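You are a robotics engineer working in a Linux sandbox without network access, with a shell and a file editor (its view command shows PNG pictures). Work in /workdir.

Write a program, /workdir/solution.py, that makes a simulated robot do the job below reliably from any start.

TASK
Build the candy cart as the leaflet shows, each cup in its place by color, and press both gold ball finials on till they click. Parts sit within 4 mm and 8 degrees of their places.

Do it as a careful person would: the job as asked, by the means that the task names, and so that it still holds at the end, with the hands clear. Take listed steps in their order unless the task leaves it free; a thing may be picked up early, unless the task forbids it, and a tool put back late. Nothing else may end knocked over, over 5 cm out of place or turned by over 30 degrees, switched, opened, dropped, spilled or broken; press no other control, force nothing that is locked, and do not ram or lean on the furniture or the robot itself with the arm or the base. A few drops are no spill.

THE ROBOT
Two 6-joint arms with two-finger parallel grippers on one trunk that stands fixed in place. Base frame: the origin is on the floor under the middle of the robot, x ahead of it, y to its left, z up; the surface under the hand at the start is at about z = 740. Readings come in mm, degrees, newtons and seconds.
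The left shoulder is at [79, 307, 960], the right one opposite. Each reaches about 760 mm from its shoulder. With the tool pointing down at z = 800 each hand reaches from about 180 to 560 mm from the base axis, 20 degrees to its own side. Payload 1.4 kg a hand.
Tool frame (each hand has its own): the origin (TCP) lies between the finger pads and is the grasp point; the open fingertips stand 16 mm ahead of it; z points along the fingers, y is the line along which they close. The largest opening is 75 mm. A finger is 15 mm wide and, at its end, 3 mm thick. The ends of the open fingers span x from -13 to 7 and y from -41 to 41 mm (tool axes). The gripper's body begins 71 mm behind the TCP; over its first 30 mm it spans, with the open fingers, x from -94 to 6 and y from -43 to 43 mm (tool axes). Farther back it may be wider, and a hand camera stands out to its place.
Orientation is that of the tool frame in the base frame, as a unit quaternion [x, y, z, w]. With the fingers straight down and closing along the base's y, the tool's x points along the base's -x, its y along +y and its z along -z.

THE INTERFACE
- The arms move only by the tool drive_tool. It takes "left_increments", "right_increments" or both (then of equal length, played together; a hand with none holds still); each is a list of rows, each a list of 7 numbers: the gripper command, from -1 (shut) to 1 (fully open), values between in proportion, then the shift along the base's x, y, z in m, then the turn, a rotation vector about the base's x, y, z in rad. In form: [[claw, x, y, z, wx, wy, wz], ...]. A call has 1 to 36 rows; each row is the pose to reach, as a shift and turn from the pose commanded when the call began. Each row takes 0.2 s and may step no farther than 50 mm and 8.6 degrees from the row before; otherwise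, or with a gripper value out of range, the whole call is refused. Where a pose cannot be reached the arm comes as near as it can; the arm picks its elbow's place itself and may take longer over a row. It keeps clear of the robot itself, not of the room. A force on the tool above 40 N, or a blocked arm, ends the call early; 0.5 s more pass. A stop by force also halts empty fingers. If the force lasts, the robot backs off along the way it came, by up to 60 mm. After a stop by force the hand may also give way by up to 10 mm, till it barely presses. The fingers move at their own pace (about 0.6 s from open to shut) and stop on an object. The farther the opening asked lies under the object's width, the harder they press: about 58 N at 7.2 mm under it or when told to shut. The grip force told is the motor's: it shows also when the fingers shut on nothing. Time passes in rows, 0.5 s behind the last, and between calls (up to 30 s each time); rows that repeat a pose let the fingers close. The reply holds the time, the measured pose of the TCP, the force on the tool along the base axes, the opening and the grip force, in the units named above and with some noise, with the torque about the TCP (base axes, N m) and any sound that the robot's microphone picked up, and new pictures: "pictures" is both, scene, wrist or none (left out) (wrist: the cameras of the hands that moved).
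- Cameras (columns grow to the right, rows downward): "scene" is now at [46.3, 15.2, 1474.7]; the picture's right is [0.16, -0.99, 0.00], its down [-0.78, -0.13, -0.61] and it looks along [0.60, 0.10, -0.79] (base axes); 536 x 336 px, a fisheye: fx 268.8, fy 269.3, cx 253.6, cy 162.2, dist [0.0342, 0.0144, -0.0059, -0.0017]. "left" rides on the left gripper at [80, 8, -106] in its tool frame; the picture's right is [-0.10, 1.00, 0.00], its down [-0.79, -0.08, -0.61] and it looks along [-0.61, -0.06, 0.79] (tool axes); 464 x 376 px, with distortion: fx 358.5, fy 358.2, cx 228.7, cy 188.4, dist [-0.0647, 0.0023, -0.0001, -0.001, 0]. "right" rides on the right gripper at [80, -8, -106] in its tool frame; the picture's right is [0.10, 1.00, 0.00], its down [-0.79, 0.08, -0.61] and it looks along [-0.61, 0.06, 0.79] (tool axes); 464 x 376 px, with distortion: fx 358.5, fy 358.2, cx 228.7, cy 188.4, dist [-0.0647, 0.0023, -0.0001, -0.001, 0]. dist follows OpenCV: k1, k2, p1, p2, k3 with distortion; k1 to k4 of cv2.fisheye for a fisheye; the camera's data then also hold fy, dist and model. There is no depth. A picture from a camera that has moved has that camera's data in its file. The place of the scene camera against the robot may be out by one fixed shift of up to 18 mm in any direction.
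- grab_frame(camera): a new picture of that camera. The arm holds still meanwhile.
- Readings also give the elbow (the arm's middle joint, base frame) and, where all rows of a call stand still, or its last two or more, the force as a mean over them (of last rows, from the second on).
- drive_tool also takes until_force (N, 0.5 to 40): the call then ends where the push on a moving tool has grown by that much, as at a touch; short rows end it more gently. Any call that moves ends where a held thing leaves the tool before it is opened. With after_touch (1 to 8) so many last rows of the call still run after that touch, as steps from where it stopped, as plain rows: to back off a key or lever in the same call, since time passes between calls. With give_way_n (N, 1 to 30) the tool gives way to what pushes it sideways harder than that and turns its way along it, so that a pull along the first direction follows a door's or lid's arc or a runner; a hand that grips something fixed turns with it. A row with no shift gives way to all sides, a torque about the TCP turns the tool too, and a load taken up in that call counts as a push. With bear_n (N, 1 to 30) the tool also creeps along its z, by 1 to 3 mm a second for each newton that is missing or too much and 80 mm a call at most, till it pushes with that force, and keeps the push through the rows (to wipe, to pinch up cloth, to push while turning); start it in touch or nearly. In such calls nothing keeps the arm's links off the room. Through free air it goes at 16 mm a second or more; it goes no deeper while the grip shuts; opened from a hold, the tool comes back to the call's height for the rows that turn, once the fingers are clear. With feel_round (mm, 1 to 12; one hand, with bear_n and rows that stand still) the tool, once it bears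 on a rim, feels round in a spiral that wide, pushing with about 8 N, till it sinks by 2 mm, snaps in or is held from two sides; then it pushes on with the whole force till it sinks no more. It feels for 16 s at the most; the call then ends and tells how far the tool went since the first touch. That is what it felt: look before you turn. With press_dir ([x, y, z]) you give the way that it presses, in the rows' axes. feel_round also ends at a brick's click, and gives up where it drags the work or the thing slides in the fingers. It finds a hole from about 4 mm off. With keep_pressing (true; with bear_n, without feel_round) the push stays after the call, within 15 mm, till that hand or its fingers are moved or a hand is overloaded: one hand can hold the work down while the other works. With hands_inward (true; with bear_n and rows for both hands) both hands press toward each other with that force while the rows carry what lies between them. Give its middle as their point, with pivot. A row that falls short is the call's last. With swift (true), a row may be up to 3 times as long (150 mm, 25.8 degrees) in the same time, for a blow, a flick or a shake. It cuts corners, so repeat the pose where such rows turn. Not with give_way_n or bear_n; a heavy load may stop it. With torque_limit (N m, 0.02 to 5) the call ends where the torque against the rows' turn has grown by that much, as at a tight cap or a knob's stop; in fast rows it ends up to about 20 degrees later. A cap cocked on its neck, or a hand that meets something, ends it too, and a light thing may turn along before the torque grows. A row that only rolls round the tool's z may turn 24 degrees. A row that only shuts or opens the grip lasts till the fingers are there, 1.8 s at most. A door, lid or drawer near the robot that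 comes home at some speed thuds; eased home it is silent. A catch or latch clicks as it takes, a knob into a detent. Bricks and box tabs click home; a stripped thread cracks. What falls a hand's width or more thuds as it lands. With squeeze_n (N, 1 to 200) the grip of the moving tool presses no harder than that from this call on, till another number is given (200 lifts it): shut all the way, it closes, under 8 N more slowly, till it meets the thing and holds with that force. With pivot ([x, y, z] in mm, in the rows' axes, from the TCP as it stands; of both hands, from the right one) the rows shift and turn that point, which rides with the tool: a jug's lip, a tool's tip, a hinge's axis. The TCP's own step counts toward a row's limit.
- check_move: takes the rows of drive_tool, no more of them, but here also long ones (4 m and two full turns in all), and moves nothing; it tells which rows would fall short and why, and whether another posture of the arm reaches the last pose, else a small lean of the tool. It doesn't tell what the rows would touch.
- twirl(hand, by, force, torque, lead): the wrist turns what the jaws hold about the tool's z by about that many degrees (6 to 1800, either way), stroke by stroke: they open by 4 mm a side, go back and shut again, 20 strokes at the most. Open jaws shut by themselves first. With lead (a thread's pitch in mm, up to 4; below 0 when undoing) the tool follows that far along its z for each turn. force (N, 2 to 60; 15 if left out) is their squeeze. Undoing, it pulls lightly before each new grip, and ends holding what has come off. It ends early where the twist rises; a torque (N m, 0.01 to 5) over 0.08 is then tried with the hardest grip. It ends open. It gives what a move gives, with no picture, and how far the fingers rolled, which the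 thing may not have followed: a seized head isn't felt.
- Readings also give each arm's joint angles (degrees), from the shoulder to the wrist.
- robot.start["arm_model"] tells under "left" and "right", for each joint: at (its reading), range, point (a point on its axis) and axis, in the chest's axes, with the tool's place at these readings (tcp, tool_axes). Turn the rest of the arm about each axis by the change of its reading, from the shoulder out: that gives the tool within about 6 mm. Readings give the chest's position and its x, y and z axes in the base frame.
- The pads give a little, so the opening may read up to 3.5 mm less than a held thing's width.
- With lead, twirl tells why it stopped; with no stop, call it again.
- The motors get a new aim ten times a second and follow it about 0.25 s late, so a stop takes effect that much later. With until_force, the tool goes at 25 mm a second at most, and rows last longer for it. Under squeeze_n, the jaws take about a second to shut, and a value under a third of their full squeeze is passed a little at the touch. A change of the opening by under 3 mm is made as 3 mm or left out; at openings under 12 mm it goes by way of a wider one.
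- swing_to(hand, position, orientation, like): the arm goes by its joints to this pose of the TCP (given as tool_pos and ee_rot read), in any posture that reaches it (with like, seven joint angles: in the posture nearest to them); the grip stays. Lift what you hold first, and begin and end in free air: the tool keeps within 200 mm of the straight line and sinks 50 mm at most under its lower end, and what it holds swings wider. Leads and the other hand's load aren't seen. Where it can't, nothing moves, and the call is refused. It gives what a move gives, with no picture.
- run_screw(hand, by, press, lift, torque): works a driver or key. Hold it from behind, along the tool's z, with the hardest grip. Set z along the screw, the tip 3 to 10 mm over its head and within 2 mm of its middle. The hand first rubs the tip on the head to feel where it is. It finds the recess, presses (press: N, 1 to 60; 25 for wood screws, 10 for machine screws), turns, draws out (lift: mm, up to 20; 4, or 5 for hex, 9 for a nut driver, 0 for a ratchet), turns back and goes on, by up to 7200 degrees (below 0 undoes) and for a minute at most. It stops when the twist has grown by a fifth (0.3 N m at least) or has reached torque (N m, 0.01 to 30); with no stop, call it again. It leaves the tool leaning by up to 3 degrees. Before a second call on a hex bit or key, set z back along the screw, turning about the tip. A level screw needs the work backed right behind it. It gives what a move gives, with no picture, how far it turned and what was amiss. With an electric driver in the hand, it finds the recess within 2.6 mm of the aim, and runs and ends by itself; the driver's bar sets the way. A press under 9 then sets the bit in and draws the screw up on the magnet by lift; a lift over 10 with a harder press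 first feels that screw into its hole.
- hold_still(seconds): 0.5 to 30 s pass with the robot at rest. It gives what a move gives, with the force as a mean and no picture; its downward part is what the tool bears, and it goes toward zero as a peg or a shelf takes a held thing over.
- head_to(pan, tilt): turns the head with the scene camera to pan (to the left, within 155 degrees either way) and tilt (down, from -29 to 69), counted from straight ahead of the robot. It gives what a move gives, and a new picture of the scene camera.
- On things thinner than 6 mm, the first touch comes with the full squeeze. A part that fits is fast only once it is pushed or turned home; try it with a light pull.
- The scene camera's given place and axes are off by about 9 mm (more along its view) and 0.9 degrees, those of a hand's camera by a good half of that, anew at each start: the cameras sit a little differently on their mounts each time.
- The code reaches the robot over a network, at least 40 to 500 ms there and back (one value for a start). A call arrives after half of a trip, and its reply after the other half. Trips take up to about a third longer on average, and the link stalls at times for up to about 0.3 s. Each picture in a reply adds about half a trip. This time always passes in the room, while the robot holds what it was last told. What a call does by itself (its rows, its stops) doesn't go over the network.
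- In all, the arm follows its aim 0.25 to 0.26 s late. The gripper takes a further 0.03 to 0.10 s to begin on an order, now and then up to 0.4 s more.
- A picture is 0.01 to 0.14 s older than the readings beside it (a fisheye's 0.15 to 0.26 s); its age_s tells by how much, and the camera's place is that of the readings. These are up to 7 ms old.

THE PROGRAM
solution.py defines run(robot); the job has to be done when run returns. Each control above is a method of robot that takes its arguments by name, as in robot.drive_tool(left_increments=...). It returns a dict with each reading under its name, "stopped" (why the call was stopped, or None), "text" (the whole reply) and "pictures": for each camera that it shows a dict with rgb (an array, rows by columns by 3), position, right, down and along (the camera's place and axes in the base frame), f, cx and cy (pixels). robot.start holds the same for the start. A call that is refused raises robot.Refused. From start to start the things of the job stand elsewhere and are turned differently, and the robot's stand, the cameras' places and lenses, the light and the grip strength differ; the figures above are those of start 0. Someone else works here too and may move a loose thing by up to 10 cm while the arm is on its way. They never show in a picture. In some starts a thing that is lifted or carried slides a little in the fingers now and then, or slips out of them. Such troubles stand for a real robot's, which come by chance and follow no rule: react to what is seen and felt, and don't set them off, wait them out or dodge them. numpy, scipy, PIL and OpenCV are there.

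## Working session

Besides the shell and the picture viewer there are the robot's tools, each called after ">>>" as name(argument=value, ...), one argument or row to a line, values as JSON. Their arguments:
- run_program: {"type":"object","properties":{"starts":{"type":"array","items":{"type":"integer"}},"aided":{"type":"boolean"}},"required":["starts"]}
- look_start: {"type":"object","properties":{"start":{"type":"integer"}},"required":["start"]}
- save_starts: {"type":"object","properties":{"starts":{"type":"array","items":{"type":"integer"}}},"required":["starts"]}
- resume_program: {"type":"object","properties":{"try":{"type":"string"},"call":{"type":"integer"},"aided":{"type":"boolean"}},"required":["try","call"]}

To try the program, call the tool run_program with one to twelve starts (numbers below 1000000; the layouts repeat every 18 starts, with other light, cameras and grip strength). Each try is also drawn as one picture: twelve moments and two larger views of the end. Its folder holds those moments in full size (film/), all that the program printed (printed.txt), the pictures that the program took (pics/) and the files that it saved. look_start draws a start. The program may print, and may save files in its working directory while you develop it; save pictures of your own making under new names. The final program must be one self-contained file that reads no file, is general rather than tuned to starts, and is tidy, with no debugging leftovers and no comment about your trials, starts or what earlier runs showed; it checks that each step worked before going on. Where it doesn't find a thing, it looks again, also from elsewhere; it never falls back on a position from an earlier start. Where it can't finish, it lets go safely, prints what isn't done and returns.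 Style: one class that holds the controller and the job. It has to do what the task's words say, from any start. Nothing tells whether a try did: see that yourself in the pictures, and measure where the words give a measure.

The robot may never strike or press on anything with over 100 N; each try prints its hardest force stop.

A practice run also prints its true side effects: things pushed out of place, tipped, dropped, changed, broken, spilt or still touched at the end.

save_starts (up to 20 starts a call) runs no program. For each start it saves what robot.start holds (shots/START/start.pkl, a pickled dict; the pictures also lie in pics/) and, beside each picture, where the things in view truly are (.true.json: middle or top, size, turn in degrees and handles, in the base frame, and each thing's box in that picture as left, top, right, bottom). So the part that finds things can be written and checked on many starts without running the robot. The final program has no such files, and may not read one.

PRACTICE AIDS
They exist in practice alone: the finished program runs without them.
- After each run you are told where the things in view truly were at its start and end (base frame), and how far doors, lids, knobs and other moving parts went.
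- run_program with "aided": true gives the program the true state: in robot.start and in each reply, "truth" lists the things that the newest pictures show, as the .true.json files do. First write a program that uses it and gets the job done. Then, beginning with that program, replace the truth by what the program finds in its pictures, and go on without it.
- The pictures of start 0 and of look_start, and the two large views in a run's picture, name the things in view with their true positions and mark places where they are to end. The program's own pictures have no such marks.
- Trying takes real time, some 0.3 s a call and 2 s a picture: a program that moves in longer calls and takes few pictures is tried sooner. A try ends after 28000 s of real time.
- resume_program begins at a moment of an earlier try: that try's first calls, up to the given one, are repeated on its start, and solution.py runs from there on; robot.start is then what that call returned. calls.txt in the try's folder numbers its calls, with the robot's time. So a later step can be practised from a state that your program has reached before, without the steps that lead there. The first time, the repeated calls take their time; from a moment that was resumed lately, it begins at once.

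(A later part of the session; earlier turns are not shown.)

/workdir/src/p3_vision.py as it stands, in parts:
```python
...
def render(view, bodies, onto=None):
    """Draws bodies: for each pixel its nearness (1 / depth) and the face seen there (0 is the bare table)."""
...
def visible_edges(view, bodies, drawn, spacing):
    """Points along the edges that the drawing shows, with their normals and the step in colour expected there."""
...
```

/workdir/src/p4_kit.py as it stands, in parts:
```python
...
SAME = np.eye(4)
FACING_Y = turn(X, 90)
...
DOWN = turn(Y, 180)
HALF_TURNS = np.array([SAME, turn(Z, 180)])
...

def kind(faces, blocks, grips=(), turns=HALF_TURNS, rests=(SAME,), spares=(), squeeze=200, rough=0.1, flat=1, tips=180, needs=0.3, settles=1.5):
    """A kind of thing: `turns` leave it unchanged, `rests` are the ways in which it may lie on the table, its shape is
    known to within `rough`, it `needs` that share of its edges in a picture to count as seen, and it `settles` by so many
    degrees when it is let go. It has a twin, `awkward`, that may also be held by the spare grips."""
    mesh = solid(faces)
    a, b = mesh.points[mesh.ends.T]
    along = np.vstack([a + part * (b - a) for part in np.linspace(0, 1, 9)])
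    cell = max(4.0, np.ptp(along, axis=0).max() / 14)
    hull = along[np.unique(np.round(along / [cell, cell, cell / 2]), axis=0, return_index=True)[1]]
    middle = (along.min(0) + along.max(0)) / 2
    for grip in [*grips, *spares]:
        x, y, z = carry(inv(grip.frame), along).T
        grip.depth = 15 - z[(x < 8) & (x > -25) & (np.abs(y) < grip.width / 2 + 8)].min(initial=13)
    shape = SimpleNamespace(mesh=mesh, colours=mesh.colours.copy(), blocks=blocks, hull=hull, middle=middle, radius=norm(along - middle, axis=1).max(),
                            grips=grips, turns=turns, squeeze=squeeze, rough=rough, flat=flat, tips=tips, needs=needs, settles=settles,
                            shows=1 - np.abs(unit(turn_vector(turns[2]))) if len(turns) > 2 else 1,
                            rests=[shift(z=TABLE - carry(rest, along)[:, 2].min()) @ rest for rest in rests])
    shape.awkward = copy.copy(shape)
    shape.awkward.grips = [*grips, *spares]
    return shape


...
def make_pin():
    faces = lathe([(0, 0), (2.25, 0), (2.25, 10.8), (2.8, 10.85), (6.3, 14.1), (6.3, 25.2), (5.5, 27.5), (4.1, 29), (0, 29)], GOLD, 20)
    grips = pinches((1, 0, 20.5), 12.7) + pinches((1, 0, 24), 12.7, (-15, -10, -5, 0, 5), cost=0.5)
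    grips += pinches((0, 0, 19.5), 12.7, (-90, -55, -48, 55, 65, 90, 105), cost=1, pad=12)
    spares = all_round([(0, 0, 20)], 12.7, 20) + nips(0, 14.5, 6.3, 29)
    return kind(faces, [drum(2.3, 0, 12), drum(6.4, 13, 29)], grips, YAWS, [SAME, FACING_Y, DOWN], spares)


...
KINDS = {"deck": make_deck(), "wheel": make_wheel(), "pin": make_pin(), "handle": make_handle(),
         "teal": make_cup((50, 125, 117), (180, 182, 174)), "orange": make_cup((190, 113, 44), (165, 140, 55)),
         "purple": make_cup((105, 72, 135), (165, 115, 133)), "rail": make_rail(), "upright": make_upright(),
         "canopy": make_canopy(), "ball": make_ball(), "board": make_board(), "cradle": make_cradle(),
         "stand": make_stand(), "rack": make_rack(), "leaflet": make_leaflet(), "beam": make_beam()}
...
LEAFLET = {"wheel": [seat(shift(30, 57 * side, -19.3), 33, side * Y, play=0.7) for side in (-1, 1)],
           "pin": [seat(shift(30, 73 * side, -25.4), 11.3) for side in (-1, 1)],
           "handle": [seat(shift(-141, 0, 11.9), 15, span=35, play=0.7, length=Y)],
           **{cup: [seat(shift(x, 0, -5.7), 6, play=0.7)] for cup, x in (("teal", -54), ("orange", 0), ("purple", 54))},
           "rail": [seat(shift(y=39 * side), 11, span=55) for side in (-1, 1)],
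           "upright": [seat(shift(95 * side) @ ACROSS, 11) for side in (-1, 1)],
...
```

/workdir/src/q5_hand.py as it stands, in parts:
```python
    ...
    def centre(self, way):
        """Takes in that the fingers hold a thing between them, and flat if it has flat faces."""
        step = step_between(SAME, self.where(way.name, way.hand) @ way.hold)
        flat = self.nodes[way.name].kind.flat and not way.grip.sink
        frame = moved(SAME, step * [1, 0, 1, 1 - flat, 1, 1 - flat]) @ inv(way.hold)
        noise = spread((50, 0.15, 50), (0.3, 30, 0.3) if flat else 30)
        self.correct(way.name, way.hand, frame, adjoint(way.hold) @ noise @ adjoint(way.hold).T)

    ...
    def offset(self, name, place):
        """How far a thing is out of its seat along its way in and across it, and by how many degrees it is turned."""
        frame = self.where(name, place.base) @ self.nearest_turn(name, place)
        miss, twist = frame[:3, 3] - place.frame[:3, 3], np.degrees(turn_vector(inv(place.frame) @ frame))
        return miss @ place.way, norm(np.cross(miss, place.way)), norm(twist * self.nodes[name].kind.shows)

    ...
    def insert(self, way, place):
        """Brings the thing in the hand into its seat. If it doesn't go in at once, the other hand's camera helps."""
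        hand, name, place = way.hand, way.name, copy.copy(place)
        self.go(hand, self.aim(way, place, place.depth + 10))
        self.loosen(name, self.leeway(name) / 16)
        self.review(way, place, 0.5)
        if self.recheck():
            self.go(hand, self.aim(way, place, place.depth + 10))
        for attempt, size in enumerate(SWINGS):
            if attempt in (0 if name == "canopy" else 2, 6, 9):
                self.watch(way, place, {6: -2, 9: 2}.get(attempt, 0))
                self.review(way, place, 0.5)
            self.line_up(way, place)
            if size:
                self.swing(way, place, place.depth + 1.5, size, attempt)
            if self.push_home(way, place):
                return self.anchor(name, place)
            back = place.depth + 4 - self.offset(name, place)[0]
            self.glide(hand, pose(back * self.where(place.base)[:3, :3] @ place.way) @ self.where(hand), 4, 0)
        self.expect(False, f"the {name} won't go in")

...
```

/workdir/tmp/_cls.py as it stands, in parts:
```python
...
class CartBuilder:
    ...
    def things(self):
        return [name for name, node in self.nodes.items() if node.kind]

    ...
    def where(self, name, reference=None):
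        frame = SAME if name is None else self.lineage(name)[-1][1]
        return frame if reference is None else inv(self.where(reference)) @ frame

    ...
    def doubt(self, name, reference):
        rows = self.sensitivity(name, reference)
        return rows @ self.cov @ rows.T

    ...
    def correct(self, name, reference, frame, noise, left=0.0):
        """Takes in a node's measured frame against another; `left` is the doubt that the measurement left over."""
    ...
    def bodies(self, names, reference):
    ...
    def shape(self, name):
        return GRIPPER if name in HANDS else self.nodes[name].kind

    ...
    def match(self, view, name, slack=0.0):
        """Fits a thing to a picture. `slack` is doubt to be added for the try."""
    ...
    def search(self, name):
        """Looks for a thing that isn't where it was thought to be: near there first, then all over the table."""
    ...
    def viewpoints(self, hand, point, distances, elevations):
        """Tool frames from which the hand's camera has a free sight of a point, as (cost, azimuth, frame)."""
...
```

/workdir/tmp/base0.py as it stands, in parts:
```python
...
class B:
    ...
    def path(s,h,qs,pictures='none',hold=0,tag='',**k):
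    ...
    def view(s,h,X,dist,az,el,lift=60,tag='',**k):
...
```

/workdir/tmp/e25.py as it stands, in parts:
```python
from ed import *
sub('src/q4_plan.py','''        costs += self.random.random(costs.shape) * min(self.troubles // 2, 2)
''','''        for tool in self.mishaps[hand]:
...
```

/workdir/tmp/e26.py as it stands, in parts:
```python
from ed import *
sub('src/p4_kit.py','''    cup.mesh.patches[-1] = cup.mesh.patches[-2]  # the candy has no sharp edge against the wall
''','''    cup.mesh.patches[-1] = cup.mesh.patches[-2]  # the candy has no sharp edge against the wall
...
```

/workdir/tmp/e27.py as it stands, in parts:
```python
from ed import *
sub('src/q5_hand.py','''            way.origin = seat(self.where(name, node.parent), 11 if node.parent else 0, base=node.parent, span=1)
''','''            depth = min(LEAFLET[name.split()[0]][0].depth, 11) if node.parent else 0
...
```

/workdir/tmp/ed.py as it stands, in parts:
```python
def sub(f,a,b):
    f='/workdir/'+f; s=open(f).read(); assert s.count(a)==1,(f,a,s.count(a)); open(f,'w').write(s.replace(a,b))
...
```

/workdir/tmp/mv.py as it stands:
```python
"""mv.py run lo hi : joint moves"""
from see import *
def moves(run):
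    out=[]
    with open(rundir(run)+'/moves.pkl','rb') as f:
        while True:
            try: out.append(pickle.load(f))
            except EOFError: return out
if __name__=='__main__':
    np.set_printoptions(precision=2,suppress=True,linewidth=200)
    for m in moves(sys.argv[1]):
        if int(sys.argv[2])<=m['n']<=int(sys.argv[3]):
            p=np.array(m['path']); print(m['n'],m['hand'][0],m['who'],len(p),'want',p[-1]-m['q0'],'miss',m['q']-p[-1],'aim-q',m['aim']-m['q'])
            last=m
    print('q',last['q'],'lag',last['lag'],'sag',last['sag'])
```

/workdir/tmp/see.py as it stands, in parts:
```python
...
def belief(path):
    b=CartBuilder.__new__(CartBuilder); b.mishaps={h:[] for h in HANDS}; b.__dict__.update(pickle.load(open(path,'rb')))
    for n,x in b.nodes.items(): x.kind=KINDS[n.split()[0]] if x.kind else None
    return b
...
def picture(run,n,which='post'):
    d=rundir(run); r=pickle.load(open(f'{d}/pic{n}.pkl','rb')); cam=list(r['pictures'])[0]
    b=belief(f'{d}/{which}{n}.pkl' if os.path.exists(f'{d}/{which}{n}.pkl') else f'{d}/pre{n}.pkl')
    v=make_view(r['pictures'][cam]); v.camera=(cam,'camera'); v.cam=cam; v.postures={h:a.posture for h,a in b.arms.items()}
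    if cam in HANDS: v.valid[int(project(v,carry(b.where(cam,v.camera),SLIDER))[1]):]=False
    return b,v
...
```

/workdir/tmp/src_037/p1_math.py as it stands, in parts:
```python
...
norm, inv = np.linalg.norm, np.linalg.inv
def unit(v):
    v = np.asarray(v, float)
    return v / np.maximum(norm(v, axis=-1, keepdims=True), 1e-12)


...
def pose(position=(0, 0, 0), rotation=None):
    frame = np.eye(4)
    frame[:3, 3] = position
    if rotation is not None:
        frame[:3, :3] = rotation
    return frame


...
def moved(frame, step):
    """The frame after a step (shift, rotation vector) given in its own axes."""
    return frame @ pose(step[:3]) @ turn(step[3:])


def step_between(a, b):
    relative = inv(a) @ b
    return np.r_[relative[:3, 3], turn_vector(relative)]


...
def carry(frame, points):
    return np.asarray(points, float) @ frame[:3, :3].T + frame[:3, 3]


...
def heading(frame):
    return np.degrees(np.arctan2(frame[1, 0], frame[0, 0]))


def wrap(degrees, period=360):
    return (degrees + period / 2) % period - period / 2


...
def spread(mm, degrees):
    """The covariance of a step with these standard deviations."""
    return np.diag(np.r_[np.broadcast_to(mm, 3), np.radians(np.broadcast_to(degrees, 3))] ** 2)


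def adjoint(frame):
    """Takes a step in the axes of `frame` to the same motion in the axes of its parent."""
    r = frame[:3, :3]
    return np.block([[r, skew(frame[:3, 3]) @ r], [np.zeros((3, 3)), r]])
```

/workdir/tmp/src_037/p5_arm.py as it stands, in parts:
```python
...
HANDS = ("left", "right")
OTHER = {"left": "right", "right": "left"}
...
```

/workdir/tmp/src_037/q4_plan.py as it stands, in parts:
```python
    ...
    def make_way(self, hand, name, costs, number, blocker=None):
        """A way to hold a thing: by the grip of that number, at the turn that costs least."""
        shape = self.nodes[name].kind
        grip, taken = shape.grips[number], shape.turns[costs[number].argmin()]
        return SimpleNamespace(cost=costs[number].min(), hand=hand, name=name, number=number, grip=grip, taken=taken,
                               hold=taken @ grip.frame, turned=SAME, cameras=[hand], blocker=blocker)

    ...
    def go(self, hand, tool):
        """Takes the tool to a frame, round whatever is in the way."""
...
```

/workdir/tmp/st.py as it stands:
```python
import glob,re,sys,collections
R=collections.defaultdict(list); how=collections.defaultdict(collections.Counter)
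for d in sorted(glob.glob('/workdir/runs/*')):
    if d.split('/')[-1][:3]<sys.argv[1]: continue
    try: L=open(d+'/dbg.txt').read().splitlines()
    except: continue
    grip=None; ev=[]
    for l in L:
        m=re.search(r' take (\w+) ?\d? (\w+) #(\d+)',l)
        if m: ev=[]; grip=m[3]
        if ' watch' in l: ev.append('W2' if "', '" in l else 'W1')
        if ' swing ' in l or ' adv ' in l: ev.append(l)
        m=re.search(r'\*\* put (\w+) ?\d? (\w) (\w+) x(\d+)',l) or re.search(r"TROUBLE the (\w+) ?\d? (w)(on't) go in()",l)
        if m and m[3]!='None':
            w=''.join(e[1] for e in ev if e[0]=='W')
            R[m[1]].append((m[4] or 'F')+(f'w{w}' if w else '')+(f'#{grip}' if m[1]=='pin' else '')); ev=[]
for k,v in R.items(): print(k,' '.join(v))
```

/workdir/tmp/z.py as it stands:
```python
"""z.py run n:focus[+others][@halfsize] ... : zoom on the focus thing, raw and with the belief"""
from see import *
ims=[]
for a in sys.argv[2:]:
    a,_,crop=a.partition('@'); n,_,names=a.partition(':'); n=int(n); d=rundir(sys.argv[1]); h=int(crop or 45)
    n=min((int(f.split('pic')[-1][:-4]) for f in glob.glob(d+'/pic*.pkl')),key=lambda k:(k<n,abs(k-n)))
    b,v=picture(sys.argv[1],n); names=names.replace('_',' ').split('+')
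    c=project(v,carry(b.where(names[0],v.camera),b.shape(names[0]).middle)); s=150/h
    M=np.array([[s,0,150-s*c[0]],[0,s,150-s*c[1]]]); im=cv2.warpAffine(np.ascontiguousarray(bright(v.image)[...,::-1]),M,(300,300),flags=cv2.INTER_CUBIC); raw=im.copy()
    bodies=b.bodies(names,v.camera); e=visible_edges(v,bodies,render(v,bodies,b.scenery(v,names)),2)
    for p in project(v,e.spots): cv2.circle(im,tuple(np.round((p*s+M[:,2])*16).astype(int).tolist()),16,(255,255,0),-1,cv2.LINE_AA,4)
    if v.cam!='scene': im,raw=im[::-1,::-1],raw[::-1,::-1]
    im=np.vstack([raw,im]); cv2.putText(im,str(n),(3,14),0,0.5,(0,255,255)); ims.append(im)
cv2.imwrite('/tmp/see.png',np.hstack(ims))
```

```bash
cd /workdir/tmp; awk -F'[][]' '$2>=183 && $2<=212' ../runs/036_start67/dbg.txt | cut -c1-130;  OMP_NUM_THREADS=1 python3 z.py 036_start67 188:pin_1+deck@30 189:pin_1+deck@30 194:pin_1+deck@30 195:pin_1+deck@30
```

```text
[184]   watch ['right', 'left'] [191.9  36.6 905.9] [ 0.7  0.  -0.7]
[185]  look r deck:0.77/488/3/1.0 pin 1:0.69/45/0/1.6 pin 1:0.65/48/0/1.4 handle:0.29/46/1/0.6
[186]  look l deck:0.71/476/5/3.8 pin 1:0.00/0/0/0.0 stand:0.07/57/6/1.8 rail 2:0.23/33/0/0.6
[188]  look r deck:0.77/505/1/0.5 pin 1:0.73/45/0/1.1 pin 1:0.64/50/1/4.3
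[189]  look l deck:0.72/478/1/1.0 pin 1:0.00/0/0/0.0 stand:0.06/57/8/2.0 rail 2:0.22/36/0/0.2
[192]   swing pin 1 1.8 2 [-0.2  0.2 12.7  0. ] -> [ 0.8  0.3 11.2  0.2]
[194]  look r deck:0.70/746/3/1.2 pin 1:0.68/44/0/0.1 pin 1:0.70/43/0/0.3
[195]  look l deck:0.72/464/1/1.1 pin 1:0.00/0/0/0.0 stand:0.01/52/0/0.3 rail 2:0.29/40/0/0.2
[195]   adv 7.3 [ 0.8  0.3 11.2  0.2] -> [ 1.9 -0.4 11.2  0.1] 11.2
[198]  look r deck:0.75/529/1/0.5 pin 1:0.71/42/0/0.7 pin 1:0.69/46/0/1.1
[199]  look l deck:0.72/467/1/0.7 pin 1:0.00/0/0/0.0 stand:0.01/55/0/0.3
[202]  look r deck:0.75/539/1/0.5 pin 1:0.78/44/0/0.7 pin 1:0.75/42/0/0.9
[203]  look l deck:0.72/473/0/0.9 pin 1:0.00/0/0/0.0 stand:0.01/57/0/0.5
[208]   swing pin 1 1.8 3 [-0.2  0.5 13.2  0.8] -> [ 0.8  0.8 11.7  0.5]
[210]  look r deck:0.70/728/1/0.6 pin 1:0.74/46/0/1.0 pin 1:0.76/47/0/0.9
[211]  look l deck:0.71/473/1/1.4 pin 1:0.00/0/0/0.0 stand:0.01/54/0/0.0 rail 2:0.30/54/1/1.2
[211]   adv 7.3 [ 0.8  0.8 11.7  0.5] -> [ 2.5 -2.5 11.9  0.8] 11.9
```

View /tmp/see.png

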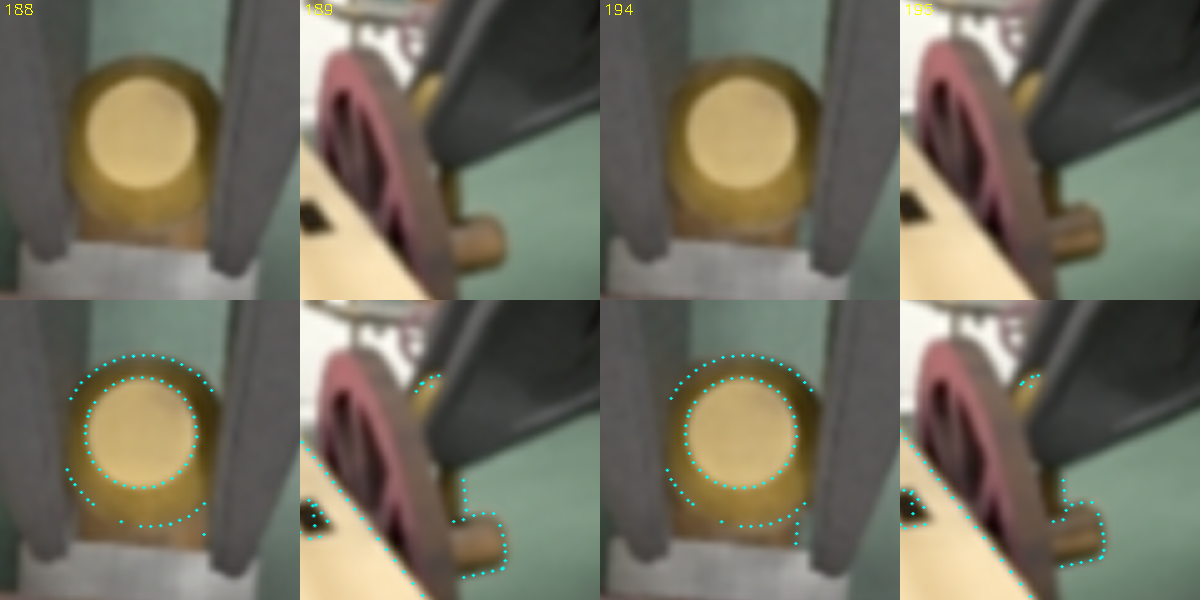

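```bash
cd /workdir/tmp; python3 st.py 025 | grep ^pin | tr ' ' '\n' | tail -n +2 | python3 -c "
import sys,re,collections
D=collections.defaultdict(list)
for l in sys.stdin:
    m=re.match(r'(\w+?)(w\d+)?#(\d+)',l.strip())
    if m: D[int(m[3])].append(13 if m[1]=='F' else int(m[1]))
for k in sorted(D): print(k,D[k])
"; python3 - <<'EOF'
import sys; sys.path.insert(0,'/workdir/tmp')
from dev import *
for k,g in enumerate(KINDS['pin'].grips): print(k,round(np.degrees(np.arctan2(-g.frame[0,2],-g.frame[2,2]))),round(g.cost,2),end=' | ')
EOF
```

```text
0 [1, 1, 2, 1, 1, 1, 2, 1, 13, 11, 2, 1, 2]
1 [2, 1, 1, 2, 3, 4]
3 [2]
5 [5, 2]
7 [3, 1, 1, 2, 2, 7, 1, 2, 1, 3, 3, 1, 1, 8]
8 [1, 2, 1, 1]
9 [13, 13, 3, 2, 2, 2, 2, 2, 1, 2]
10 [1, 13, 3]
11 [1, 2, 2, 1]
12 [3]
13 [1, 2, 1, 1]
15 [1]
17 [1]
18 [2]
0 30 0.4 | 1 20 0.3 | 2 10 0.2 | 3 0 0.1 | 4 -10 0.0 | 5 -20 0.1 | 6 -30 0.2 | 7 -40 0.3 | 8 -50 0.4 | 9 15 0.75 | 10 10 0.7 | 11 5 0.65 | 12 0 0.6 | 13 -5 0.55 | 14 90 2.0 | 15 55 1.65 | 16 48 1.58 | 17 -55 1.45 | 18 -65 1.55 | 19 -90 1.8 | 20 -105 1.95 | 
```

```bash
cd /workdir/tmp; cat > wv.py <<'EOF'
"""wv.py : watcher viewpoints for pins, old and graded"""
from see import *
import re
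cases=[]
for d in sorted(glob.glob('/workdir/runs/03[4-7]*')):
    name=None
    for l in open(d+'/dbg.txt'):
        m=re.search(r' take (\w+ ?\d?) (left|right)',l)
        if m: name,hand=m[1].strip(),m[2]; first=True
        m=re.match(r'\[(\d+)\]   watch',l)
        if m and name.startswith(sys.argv[1]) and first: cases.append((d,int(m[1])+1,name,hand)); first=False
def seen(b,v,hand,tool,name,point):
    cam=tool@b.arms[hand].camera; v.frame=cam
    rest=[n for n in (*b.things(),OTHER[hand]) if n!=name]
    d=render(v,[(m,inv(cam)@f) for m,f in b.bodies(rest,None)]); body=[(m,inv(cam)@f) for m,f in b.bodies([name],None)]
    e=visible_edges(v,body,render(v,body,d),3.0); return len(e.spots),int((norm(carry(cam,e.spots)-point,axis=1)<10).sum())
for d,n,name,hand in cases:
    b,v=picture(d.split('/')[-1],n,'pre'); o=OTHER[hand]
    place=min(LEAFLET[name.split()[0]],key=lambda p:b.offset(name,p)[1]); frame=b.where(place.base)@pose(place.way*(place.depth+5))@place.frame
    def cost(view): return view[0]+2*np.cos(np.radians(view[1]-heading(frame)))**2+2*view[2][2,2]**2
    vs=sorted(b.viewpoints(o,frame[:3,3],(240,280,330,380),(10,20,30,45,60)),key=cost)
    print(d[-11:],n,name,hand[0],'used',seen(b,v,o,b.where(o),name,frame[:3,3]),[(round(cost(x),1),int(wrap(x[1]-heading(b.where('deck')))),*seen(b,v,o,x[2],name,frame[:3,3])) for x in vs[:1]+vs[4:40:8]])
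EOF
OMP_NUM_THREADS=1 timeout 550 python3 wv.py pin | sed 's/np.float64//g'
```

```text
034_start54 256 pin 1 l used (0, 0) [((9.4), -135, 7, 7), ((17.9), -150, 0, 0)]
034_start54 387 pin 1 l used (0, 0) [((8.4), -134, 8, 8), ((16.4), -134, 7, 7)]
034_start58 323 pin 2 r used (5, 0) [((5.7), 169, 26, 18), ((6.4), 169, 7, 7), ((6.8), -175, 6, 6), ((7.8), 169, 9, 8), ((8.8), 109, 2, 0), ((9.1), 124, 4, 1)]
035_start64 169 pin 1 r used (4, 4) [((5.7), 164, 4, 4), ((6.4), 179, 7, 7), ((6.6), 164, 8, 8), ((7.3), 149, 0, 0), ((8.4), 89, 4, 1), ((8.7), 104, 5, 3)]
036_start66 216 pin 2 r used (4, 4) [((5.3), 164, 6, 5), ((5.8), 179, 7, 7), ((6.4), 179, 5, 5), ((6.7), 164, 4, 4), ((7.2), 164, 4, 4), ((7.9), 179, 4, 4)]
036_start67 185 pin 1 r used (6, 3) [((5.7), 165, 7, 3), ((6.1), 165, 11, 5), ((7.1), 165, 10, 4), ((7.6), -179, 9, 4), ((8.5), -179, 12, 8), ((8.9), 90, 6, 3)]
036_start67 403 pin 1 r used (4, 1) [((5.7), 163, 5, 1), ((6.2), 163, 10, 4), ((7.0), 163, 9, 2), ((7.6), 178, 13, 5), ((8.6), 103, 9, 1), ((8.8), 103, 7, 3)]
036_start69 241 pin 2 l used (17, 3) [((3.8), -76, 17, 3), ((4.4), -91, 21, 2), ((4.8), -91, 16, 2), ((5.5), -76, 21, 3), ((6.3), -61, 16, 3), ((10.0), -151, 14, 1)]
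036_start70 322 pin 1 l used (25, 10) [((5.7), 11, 31, 14), ((5.9), 11, 29, 14), ((6.4), -18, 10, 8), ((6.7), 11, 16, 8), ((7.0), -18, 11, 9), ((7.3), -3, 12, 5)]
037_start72 396 pin 1 l used (11, 7) [((7.4), -75, 11, 7), ((11.0), -150, 0, 0)]
037_start85 172 pin 1 l used (5, 4) [((5.7), -165, 5, 4), ((6.5), 179, 7, 7), ((7.5), -165, 7, 6), ((8.6), -165, 5, 5), ((9.0), -90, 0, 0), ((9.1), -105, 18, 7)]
037_start87 180 pin 1 l used (11, 7) [((4.1), -75, 8, 6), ((5.1), -90, 12, 6), ((9.3), -75, 7, 6), ((12.1), -120, 8, 6)]
```

```bash
cd /workdir/tmp; cat > pb.py <<'EOF'
from see import *
import re
rows=[]
for d in sorted(glob.glob('/workdir/runs/03[0-7]*')):
    name=None
    if not os.path.exists(d+'/dbg.txt'): continue
    for l in open(d+'/dbg.txt'):
        m=re.search(r' take (\w+ ?\d?) (left|right) #(\d+)',l)
        if m: name,hand,g=m[1].strip(),m[2],int(m[3]); looks=[]
        m=re.match(r'\[(\d+)\]  look (\w)',l)
        if m and name and m[2]==hand[0]: looks.append(int(m[1]))
        if 'in hand' in l and name.startswith('pin'): fin=looks[-1]; first=looks[2] if len(looks)>2 else looks[0]
        m=re.search(r'put (pin \d) \w deck x(\d+)',l)
        if m and os.path.exists(f'{d}/post{fin}.pkl'):
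            b=belief(f'{d}/post{fin}.pkl'); name=m[1]
            if b.nodes[name].parent!=hand: continue
            place=min(LEAFLET['pin'],key=lambda p:b.offset(name,p)[1]); T=b.where(name,'deck'); H=b.where(hand,'deck')
            cy=unit(H[:3,1]*[1,1,0]); cx=np.cross(cy,-Z)*1.0  # toward camera side
            cx*=np.sign(cx@H[:3,0]+cx@-H[:3,2])
            miss=T[:3,3]-place.frame[:3,3]; s=step_between(SAME,b.where(name,hand)@b.ways[hand].hold); sd=np.sqrt(np.diag(b.doubt(name,'deck')))
            rows.append((g,hand[0],int(m[2]),miss@cx,miss@cy,miss[2],np.degrees(T[:3,2]@cx),np.degrees(T[:3,2]@cy),s[0],s[2],np.degrees(s[4]),abs(cx[1]),np.hypot(*sd[:2]),d[-11:]))
for r in sorted(rows): print('#%2d %s x%-2d miss cam %+.1f side %+.1f z %+.1f  lean cam %+.1f side %+.1f | hand x %+.1f z %+.1f ry %+.1f | alongaxle %.1f sd %.1f %s'%r)
EOF
OMP_NUM_THREADS=1 timeout 550 python3 pb.py
```

```text
Traceback (most recent call last):
  File "/workdir/tmp/pb.py", line 12, in <module>
    if 'in hand' in l and name.startswith('pin'): fin=looks[-1]; first=looks[2] if len(looks)>2 else looks[0]
                          ^^^^^^^^^^^^^^^
AttributeError: 'NoneType' object has no attribute 'startswith'
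```

```bash
cd /workdir/tmp; sed -i "s/    name=None/    name=''/" pb.py; OMP_NUM_THREADS=1 timeout 550 python3 pb.py
```

```text
Traceback (most recent call last):
  File "/workdir/tmp/pb.py", line 14, in <module>
    if m and os.path.exists(f'{d}/post{fin}.pkl'):
                                       ^^^
NameError: name 'fin' is not defined. Did you mean: 'fit'?
```

```bash
cd /workdir/tmp; sed -i "s/    name=''/    name=''; fin=-1/" pb.py; OMP_NUM_THREADS=1 timeout 550 python3 pb.py
```

```text
# 0 l x1  miss cam -0.6 side +0.1 z -0.5  lean cam -0.5 side -0.4 | hand x +0.2 z -0.9 ry +0.7 | alongaxle 1.0 sd 0.5 034_start58
# 0 l x1  miss cam -0.2 side +0.5 z -0.4  lean cam -0.1 side -0.1 | hand x +0.7 z +0.8 ry -1.3 | alongaxle 1.0 sd 0.5 033_start43
# 0 l x1  miss cam +0.3 side -0.4 z +0.4  lean cam -0.1 side +0.1 | hand x -0.6 z -2.0 ry -0.5 | alongaxle 1.0 sd 0.5 032_start40
# 0 l x1  miss cam +0.3 side +0.6 z +0.4  lean cam -0.0 side -0.2 | hand x -0.8 z -0.8 ry -0.4 | alongaxle 1.0 sd 0.5 032_start38
# 0 l x1  miss cam +0.9 side -0.2 z -1.5  lean cam -1.1 side -0.6 | hand x -0.3 z +1.0 ry -2.0 | alongaxle 1.0 sd 0.7 034_start56
# 0 l x2  miss cam +0.1 side +0.4 z -0.1  lean cam +0.3 side -0.4 | hand x +1.2 z +1.8 ry -0.5 | alongaxle 1.0 sd 0.5 035_start61
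# 0 r x1  miss cam -0.6 side -0.1 z -1.4  lean cam +0.2 side -0.4 | hand x +1.1 z +0.5 ry -0.8 | alongaxle 1.0 sd 0.5 037_start85
# 0 r x1  miss cam +0.2 side +0.4 z -0.6  lean cam +0.2 side -0.2 | hand x -1.2 z +0.6 ry -0.5 | alongaxle 1.0 sd 0.7 035_start62
# 0 r x2  miss cam -0.1 side -0.0 z -0.2  lean cam -0.1 side +0.0 | hand x +2.9 z +0.0 ry -0.3 | alongaxle 1.0 sd 0.6 033_start42
# 0 r x2  miss cam -0.1 side +0.1 z -0.2  lean cam +0.1 side +0.1 | hand x +0.2 z +0.8 ry -0.7 | alongaxle 1.0 sd 0.6 037_start88
# 0 r x2  miss cam +0.6 side -0.3 z -0.5  lean cam -1.0 side +0.2 | hand x +1.5 z +0.3 ry -0.9 | alongaxle 1.0 sd 0.6 036_start70
# 0 r x11 miss cam -0.4 side -0.4 z -0.5  lean cam +0.6 side +0.3 | hand x -0.6 z -0.7 ry -2.4 | alongaxle 1.0 sd 0.5 036_start67
# 1 l x1  miss cam -0.1 side +0.0 z -1.4  lean cam -0.1 side -0.1 | hand x +2.8 z +1.1 ry +0.1 | alongaxle 1.0 sd 0.6 035_start64
# 1 l x2  miss cam -1.5 side -0.1 z -0.5  lean cam +0.4 side +0.2 | hand x +0.2 z -0.6 ry -4.3 | alongaxle 1.0 sd 0.5 036_start69
# 1 l x3  miss cam -1.2 side +0.2 z -0.3  lean cam +0.9 side -0.2 | hand x -1.1 z -0.3 ry -2.3 | alongaxle 1.0 sd 0.4 036_start70
# 1 l x4  miss cam -1.6 side +0.1 z +0.7  lean cam +0.6 side -0.2 | hand x +1.4 z -1.6 ry -3.7 | alongaxle 1.0 sd 0.5 037_start87
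# 1 r x1  miss cam +0.2 side -0.3 z -1.1  lean cam +0.1 side +0.0 | hand x +0.7 z +0.9 ry -0.3 | alongaxle 1.0 sd 0.6 035_start65
# 1 r x2  miss cam -0.0 side -0.4 z -1.0  lean cam -0.1 side +0.5 | hand x +1.5 z +2.2 ry -1.5 | alongaxle 1.0 sd 0.6 035_start60
# 3 r x2  miss cam +0.3 side +0.3 z -1.1  lean cam +0.1 side +0.5 | hand x -1.1 z +0.1 ry +0.7 | alongaxle 1.0 sd 1.1 034_start55
# 7 l x1  miss cam -0.8 side +0.4 z -1.0  lean cam -0.2 side +0.2 | hand x -0.5 z +1.3 ry -3.5 | alongaxle 1.0 sd 1.4 036_start67
# 7 l x2  miss cam -1.3 side +0.4 z -1.3  lean cam +0.1 side -0.1 | hand x +0.3 z +0.4 ry -1.8 | alongaxle 1.0 sd 1.4 035_start61
# 7 l x8  miss cam -0.9 side -0.1 z -0.9  lean cam -0.6 side -0.1 | hand x -0.1 z +0.3 ry -3.6 | alongaxle 1.0 sd 1.3 037_start85
# 7 r x1  miss cam -1.5 side -0.2 z +1.4  lean cam +0.3 side -0.1 | hand x +0.4 z -1.8 ry -1.4 | alongaxle 1.0 sd 1.1 032_start41
# 7 r x1  miss cam -1.5 side +0.4 z -0.8  lean cam +0.2 side +0.2 | hand x -0.7 z +0.6 ry -2.7 | alongaxle 1.0 sd 1.5 036_start71
# 7 r x1  miss cam -1.4 side -0.1 z +0.7  lean cam +0.5 side +0.1 | hand x -0.6 z -1.3 ry -1.9 | alongaxle 1.0 sd 1.5 034_start59
# 7 r x1  miss cam -0.6 side +0.2 z -0.6  lean cam +0.3 side +0.2 | hand x -0.4 z +0.8 ry -2.8 | alongaxle 1.0 sd 1.6 035_start63
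# 7 r x1  miss cam -0.3 side +0.5 z -0.6  lean cam +0.2 side +0.0 | hand x +0.5 z +0.3 ry -2.6 | alongaxle 1.0 sd 1.1 032_start40
# 7 r x2  miss cam -1.1 side +0.0 z -0.8  lean cam -0.1 side +0.1 | hand x +0.3 z +0.4 ry -2.9 | alongaxle 1.0 sd 0.9 033_start38
# 7 r x2  miss cam -1.1 side -0.3 z -0.5  lean cam -0.2 side -0.1 | hand x +0.7 z -0.7 ry -2.2 | alongaxle 1.0 sd 1.4 034_start56
# 7 r x3  miss cam -1.3 side -0.1 z -0.8  lean cam -0.0 side -0.1 | hand x +0.2 z -0.2 ry -1.8 | alongaxle 1.0 sd 1.3 036_start66
# 7 r x3  miss cam -0.6 side +0.4 z +0.4  lean cam -0.3 side -0.4 | hand x +1.6 z -0.2 ry -2.6 | alongaxle 1.0 sd 0.9 032_start38
# 7 r x3  miss cam +0.7 side -0.4 z -0.4  lean cam -0.5 side -0.1 | hand x -0.5 z +0.8 ry -2.2 | alongaxle 1.0 sd 1.4 035_start64
# 7 r x7  miss cam -1.8 side +0.5 z -1.2  lean cam -0.9 side +0.3 | hand x +1.0 z +1.1 ry -1.6 | alongaxle 1.0 sd 1.4 034_start58
# 8 l x1  miss cam -0.5 side -0.1 z -0.2  lean cam +0.3 side +0.1 | hand x -1.2 z -0.9 ry +0.6 | alongaxle 1.0 sd 1.7 035_start65
# 8 l x1  miss cam -0.2 side -0.4 z +0.4  lean cam +0.5 side -0.2 | hand x -0.6 z -1.1 ry +1.2 | alongaxle 1.0 sd 1.9 036_start66
# 8 l x1  miss cam +0.7 side -0.0 z +0.8  lean cam +0.3 side +0.0 | hand x -0.8 z +2.2 ry +1.6 | alongaxle 1.0 sd 1.4 034_start57
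# 8 l x2  miss cam -1.0 side +0.4 z +0.1  lean cam -0.4 side -0.0 | hand x +1.8 z -0.9 ry -4.6 | alongaxle 1.0 sd 1.6 035_start60
# 9 l x1  miss cam -0.5 side -0.1 z +0.9  lean cam +0.0 side +0.0 | hand x -0.0 z -0.2 ry -1.0 | alongaxle 1.0 sd 0.7 037_start87
# 9 l x2  miss cam -1.3 side +0.3 z -1.9  lean cam -0.1 side +0.1 | hand x +0.4 z +2.2 ry -1.1 | alongaxle 1.0 sd 0.7 035_start63
# 9 l x2  miss cam -1.1 side -0.3 z -0.6  lean cam +0.2 side -0.4 | hand x -0.6 z +1.1 ry +0.5 | alongaxle 1.0 sd 0.7 037_start80
# 9 l x2  miss cam -0.2 side -0.3 z +0.1  lean cam +0.2 side +0.2 | hand x +0.2 z +0.7 ry -1.1 | alongaxle 1.0 sd 0.8 036_start68
# 9 l x2  miss cam -0.1 side -0.3 z -1.4  lean cam +0.3 side -0.2 | hand x +0.6 z +1.7 ry -1.6 | alongaxle 1.0 sd 0.6 036_start71
# 9 l x2  miss cam +0.1 side -0.3 z -1.5  lean cam +0.0 side +0.0 | hand x -0.6 z -2.0 ry +0.5 | alongaxle 1.0 sd 0.7 037_start88
# 9 l x3  miss cam -1.0 side -0.5 z +0.1  lean cam -0.0 side +0.1 | hand x +0.9 z +0.2 ry -3.3 | alongaxle 1.0 sd 0.7 034_start54
# 9 r x2  miss cam +0.3 side +0.5 z -1.1  lean cam +0.1 side +0.2 | hand x -0.6 z -0.7 ry +0.5 | alongaxle 1.0 sd 0.8 037_start80
#10 l x3  miss cam -1.4 side +0.3 z +0.5  lean cam +0.9 side -0.1 | hand x +2.5 z +0.9 ry -5.8 | alongaxle 1.0 sd 0.6 037_start72
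#10 r x1  miss cam -1.4 side -0.5 z -1.3  lean cam -0.1 side +0.0 | hand x -0.3 z +0.3 ry -2.2 | alongaxle 1.0 sd 0.9 032_start36
#11 l x1  miss cam -2.8 side -0.4 z -6.2  lean cam +0.2 side +0.1 | hand x -1.4 z -1.0 ry +0.2 | alongaxle 1.0 sd 1.0 032_start41
#11 l x2  miss cam -1.1 side -0.4 z -0.5  lean cam -0.2 side -0.2 | hand x -2.6 z -1.8 ry +0.7 | alongaxle 1.0 sd 0.9 033_start42
#11 l x2  miss cam +0.5 side +0.7 z -0.3  lean cam -0.2 side +0.2 | hand x +0.7 z +3.2 ry -0.4 | alongaxle 1.0 sd 1.1 034_start59
#13 l x2  miss cam -0.9 side -0.2 z +0.6  lean cam -0.0 side -0.3 | hand x -0.5 z +0.6 ry -0.6 | alongaxle 1.0 sd 1.0 034_start57
#13 r x1  miss cam -0.4 side -0.0 z -1.1  lean cam -0.1 side +0.1 | hand x +1.4 z +0.6 ry -0.4 | alongaxle 1.0 sd 1.4 037_start86
#13 r x1  miss cam +2.9 side -0.4 z +0.2  lean cam +0.1 side +0.5 | hand x +2.8 z +2.6 ry +5.6 | alongaxle 1.0 sd 2.0 034_start55
#15 l x1  miss cam -0.8 side +0.6 z -1.1  lean cam +0.8 side -1.1 | hand x -1.1 z -2.1 ry +0.9 | alongaxle 1.0 sd 0.7 036_start69
#17 r x1  miss cam -0.4 side +0.3 z -0.6  lean cam +0.2 side +0.0 | hand x +0.7 z +1.6 ry -0.5 | alongaxle 0.9 sd 2.0 037_start86
#18 r x2  miss cam -0.4 side +0.1 z -0.5  lean cam +0.1 side +0.3 | hand x -0.3 z +0.7 ry +1.8 | alongaxle 0.9 sd 1.5 036_start68
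```

```bash
cd /workdir/tmp; cat > pb2.py <<'EOF'
from see import *
import re
rows=[]
for d in sorted(glob.glob('/workdir/runs/03[0-7]*')):
    name=''; fin=-1
    if not os.path.exists(d+'/dbg.txt'): continue
    for l in open(d+'/dbg.txt'):
        m=re.search(r' take (\w+ ?\d?) (left|right) #(\d+)',l)
        if m: name,hand,g=m[1].strip(),m[2],int(m[3]); looks=[]
        m=re.match(r'\[(\d+)\]  look (\w)',l)
        if m and name and m[2]==hand[0]: looks.append(int(m[1]))
        if 'in hand' in l and name.startswith('pin'): fin=looks[-1]
        m=re.search(r'put (pin \d) \w deck x(\d+)',l)
        if m and os.path.exists(f'{d}/post{fin}.pkl'):
            row=[]
            for sg in (30,2,1,.5,.1):
                b=belief(f'{d}/post{fin}.pkl'); name=m[1]
                if b.nodes[name].parent!=hand: continue
                way=b.ways[hand]; sd=np.degrees(np.sqrt((adjoint(inv(way.hold))@b.doubt(name,hand)@adjoint(inv(way.hold)).T)[4,4]))
                step=step_between(SAME,b.where(name,hand)@way.hold); noise=spread((50,50,50),(30,sg,30))
                b.correct(name,hand,moved(SAME,step*[1,1,1,1,0,1])@inv(way.hold),adjoint(way.hold)@noise@adjoint(way.hold).T)
                place=min(LEAFLET['pin'],key=lambda p:b.offset(name,p)[1]); T=b.where(name,'deck'); H=b.where(hand,'deck')
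                cy=unit(H[:3,1]*[1,1,0]); cx=np.cross(cy,-Z)*1.0; cx*=np.sign(cx@H[:3,0]+cx@-H[:3,2])
                row.append((T[:3,3]-place.frame[:3,3])@cx)
            if row and T[2,3]>place.frame[2,3]-3: rows.append([g,sd]+row)
rows=np.array(rows); np.set_printoptions(precision=2)
for gs in ((0,),(1,),(7,),(8,),(9,10,11,13),range(30)):
    r=rows[np.isin(rows[:,0],gs)]; print(gs,len(r),'sd ry %.1f'%r[:,1].mean(),'mean',r[:,2:].mean(0),'rms',np.sqrt((r[:,2:]**2).mean(0)))
EOF
OMP_NUM_THREADS=1 timeout 550 python3 pb2.py
```

```text
(0,) 12 sd ry 1.0 mean [0.02 0.09 0.17 0.26 0.32] rms [0.43 0.47 0.54 0.61 0.66]
(1,) 6 sd ry 0.9 mean [-0.68 -0.6  -0.45 -0.26 -0.11] rms [0.99 0.9  0.74 0.55 0.42]
(7,) 14 sd ry 1.1 mean [-0.95 -0.84 -0.7  -0.57 -0.49] rms [1.13 1.05 0.95 0.88 0.84]
(8,) 4 sd ry 1.6 mean [-0.25 -0.29 -0.28 -0.24 -0.21] rms [0.65 0.6  0.53 0.49 0.49]
(9, 10, 11, 13) 15 sd ry 1.2 mean [-0.37 -0.31 -0.23 -0.14 -0.07] rms [1.12 1.01 0.9  0.85 0.85]
range(0, 30) 55 sd ry 1.2 mean [-0.45 -0.39 -0.3  -0.2  -0.13] rms [0.93 0.86 0.78 0.74 0.73]
```

```bash
cd /workdir/tmp; cat > mv2.py <<'EOF'
from mv import *
np.set_printoptions(precision=2,suppress=True,linewidth=200)
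R=[]
for d in sorted(glob.glob('/workdir/runs/037*')):
    M=moves(d.split('/')[-1]); last={h:np.zeros(6) for h in HANDS}
    for m in M:
        p=np.array(m['path']); want=p[-1]-m['q0']; miss=m['q']-p[-1]; h=m['hand']
        if m['who'].startswith('nudge') or m['who'].startswith('glide<line') or m['who'].startswith('glide<take'):
            for j in range(6): R.append((j,want[j],miss[j],last[h][j],m['q0'][2],m['who'].startswith('nudge'),(m['aim']-m['q'])[j],m['lag'][j],m['q0'][1]))
        dq=m['q']-m['q0']; last[h]=np.where(np.abs(want)>0.05,np.sign(want),last[h])
R=np.array(R)
for j in range(6):
    r=R[(R[:,0]==j)&(R[:,5]==1)]; s=np.sign(r[:,1]); mv=np.abs(r[:,1])>0.05; out=f'j{j} n{mv.sum():3d} '
    for tag,k in (('same',mv&(s==r[:,3])),('rev',mv&(s!=r[:,3])),('small',mv&(np.abs(r[:,1])<.25)),('big',np.abs(r[:,1])>.5),('far',mv&(r[:,4]<75)),('near',mv&(r[:,4]>110))):
        x=(r[:,2]*s)[k]; out+=f'{tag} {x.mean():+.2f}±{x.std():.2f} ' if len(x) else ''
    print(out,f'idle {r[~mv,2].mean():+.2f}±{r[~mv,2].std():.2f} cont {(r[:,2]*r[:,3])[~mv].mean():+.2f}')
EOF
OMP_NUM_THREADS=1 timeout 550 python3 mv2.py
```

```text
j0 n 35 same -0.10±0.14 rev -0.21±0.09 small -0.03±0.09 big -0.14±0.19 far -0.14±0.25 near -0.10±0.12  idle -0.00±0.09 cont -0.02
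j1 n492 same -0.02±0.16 rev +0.02±0.21 small -0.02±0.16 big +0.08±0.30 far -0.04±0.16 near +0.10±0.23  idle -0.00±0.10 cont -0.01
j2 n 75 same +0.17±0.36 rev +0.21±0.41 small +0.24±0.41 big +0.43±0.28 far +0.21±0.39  idle -0.02±0.21 cont +0.01
j3 n411 same -0.01±0.28 rev +0.04±0.30 small +0.04±0.28 big -0.12±0.29 far +0.01±0.33 near -0.04±0.24  idle +0.00±0.21 cont -0.02
j4 n778 same -0.01±0.17 rev +0.07±0.16 small +0.07±0.15 big -0.03±0.21 far +0.02±0.17 near +0.07±0.15  idle -0.01±0.09 cont -0.03
j5 n587 same +0.02±0.19 rev +0.07±0.17 small +0.11±0.16 big +0.02±0.20 far +0.04±0.16 near +0.06±0.21  idle -0.01±0.09 cont -0.02
```

```bash
cd /workdir/tmp; cat > e28.py <<'EOF'
from ed import *
sub('src/p4_kit.py','''def kind(faces, blocks, grips=(), turns=HALF_TURNS, rests=(SAME,), spares=(), squeeze=200, rough=0.1, flat=1, tips=180, needs=0.3, settles=1.5):
    """A kind of thing: `turns` leave it unchanged, `rests` are the ways in which it may lie on the table, its shape is
    known to within `rough`, it `needs` that share of its edges in a picture to count as seen, and it `settles` by so many
    degrees when it is let go. It has a twin, `awkward`, that may also be held by the spare grips."""
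''','''def kind(faces, blocks, grips=(), turns=HALF_TURNS, rests=(SAME,), spares=(),
         squeeze=200, rough=0.1, flat=1, tips=180, needs=0.3, swivels=30, settles=1.5):
    """A kind of thing: `turns` leave it unchanged, `rests` are the ways in which it may lie on the table, its shape is
    known to within `rough`, and it `needs` that share of its edges in a picture to count as seen. By so many degrees it may
    be tipped (`tips`), it `swivels` between the pads, and it `settles` when it is let go.
    It has a twin, `awkward`, that may also be held by the spare grips."""
''')
sub('src/p4_kit.py','''    shape = SimpleNamespace(mesh=mesh, colours=mesh.colours.copy(), blocks=blocks, hull=hull, middle=middle, radius=norm(along - middle, axis=1).max(),
                            grips=grips, turns=turns, squeeze=squeeze, rough=rough, flat=flat, tips=tips, needs=needs, settles=settles,
''','''    shape = SimpleNamespace(mesh=mesh, colours=mesh.colours.copy(), blocks=blocks, hull=hull, middle=middle,
                            radius=norm(along - middle, axis=1).max(), grips=grips, turns=turns, squeeze=squeeze, rough=rough,
                            flat=flat, tips=tips, needs=needs, swivels=swivels, settles=settles,
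''')
sub('src/p4_kit.py','''    shape.awkward.grips = [*grips, *spares]
''','''    shape.awkward.grips, shape.awkward.swivels = [*grips, *spares], 30
''')
sub('src/p4_kit.py','[SAME, FACING_Y, DOWN], spares)','[SAME, FACING_Y, DOWN], spares, swivels=1.2)')
sub('src/q4_plan.py','turned=SAME, cameras=[hand], blocker=blocker)','turned=SAME, swivels=shape.swivels, cameras=[hand], blocker=blocker)')
sub('src/q5_hand.py','''        frame = moved(SAME, step * [1, 0, 1, 1 - flat, 1, 1 - flat]) @ inv(way.hold)
        noise = spread((50, 0.15, 50), (0.3, 30, 0.3) if flat else 30)
''','''        frame = moved(SAME, step * [1, 0, 1, 1 - flat, 0, 1 - flat]) @ inv(way.hold)
        noise = spread((50, 0.15, 50), (0.3, way.swivels, 0.3) if flat else 30)
''')
sub('src/q5_hand.py','''            back = place.depth + 4 - self.offset(name, place)[0]
''','''            back, way.swivels = place.depth + 4 - self.offset(name, place)[0], 1.3 * way.swivels
''')
EOF
python3 e28.py; grep -n "def centre" -A8 ../src/q5_hand.py; python3 build.py x_dev.py; cat dry.py | head -20; cat layouts.py | head -20
```

```text
60:    def centre(self, way):
61-        """Takes in that the fingers hold a thing between them, and flat if it has flat faces."""
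62-        step = step_between(SAME, self.where(way.name, way.hand) @ way.hold)
63-        flat = self.nodes[way.name].kind.flat and not way.grip.sink
64-        frame = moved(SAME, step * [1, 0, 1, 1 - flat, 0, 1 - flat]) @ inv(way.hold)
65-        noise = spread((50, 0.15, 50), (0.3, way.swivels, 0.3) if flat else 30)
66-        self.correct(way.name, way.hand, frame, adjoint(way.hold) @ noise @ adjoint(way.hold).T)
67-
68-    def aim(self, way, place, out=0.0, aside=SAME):
2316 lines
"""dry run on the mock with the surveyed belief, no pictures"""
import sys,pickle,os,time,numpy as np
from mock import Mock
S={}; exec(compile(open('/workdir/solution.py').read(),'/workdir/solution.py','exec'),S); globals().update(S)
D=f'/tmp/dry'; os.makedirs(D,exist_ok=True); os.chdir(D)
class Dry(Dev):
    def save(s,t): pass
    def expect(s,c,t):
        if not c and not hasattr(s,'saved'): s.saved=1; Dev.save(s,f'/tmp/trouble{K}')
        if not c and s.troubles>2: raise Stop
        super().expect(c,t)
    def look(s,c,*n): return [True]*len(n)
    def shown(s,v): return []
    latest=None
    def survey(s):
        nodes,s.cov,s.table=pickle.load(open(f'/workdir/tmp/w{K}.pkl','rb')); s.nodes=nodes
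        for n,x in s.nodes.items(): x.kind=KINDS[n.split()[0]] if x.kind else None
        s.note(s.robot.r.reply())
        for h in HANDS: s.arms[h].lag=s.arms[h].lag*0; s.park(h)
    def holds(s,way): return True
import json,glob,numpy as np,cv2
def things(s):
    out=[]
    for f in sorted(glob.glob(f'/workdir/shots/{s}/pics/*.true.json')):
        d=json.load(open(f)); d=d if isinstance(d,list) else d.get('things',d)
        for t in d:
            if not any(t['name']==u['name'] and np.allclose(t['centre'],u['centre'],atol=3) for u in out): out.append(t)
    return out
if __name__=='__main__':
    ims=[]; sc=0.42
    names=set()
    for s in range(18):
        im=np.full((int(850*sc),int(1200*sc),3),255,np.uint8)
        P=lambda p:(int((580-p[1])*sc),int((850-p[0])*sc))
        for y in (300,-300):
            for r in (480,610): cv2.circle(im,P((60,y)),int(r*sc),(210,210,210),1)
        for x in range(200,900,100): cv2.line(im,P((x,20)),P((x,-20)),(150,150,150),1)
        for t in things(s):
            n=t['name']; names.add(n); c=np.array(t['centre'][:2]); a=np.radians(t['yaw']); L,W,H=t['size']
            if 'wheel' in n and 'cart' in n: W=16
```

```bash
cd /workdir/tmp; OMP_NUM_THREADS=1 timeout 500 python3 dry.py 3 2>&1 | tail -4 | cut -c1-200
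```

```text
The cart is built.
3 251 2013 decklNone wheel2l wheel1l pin2l pin1l handlel tealr oranger purplel rail1l rail2l upright1l upright2l canopyr ball1r ball2l boardl ['[209] !! soft r [0.2]', '[225] !! soft l [0.]'] [250] **
```

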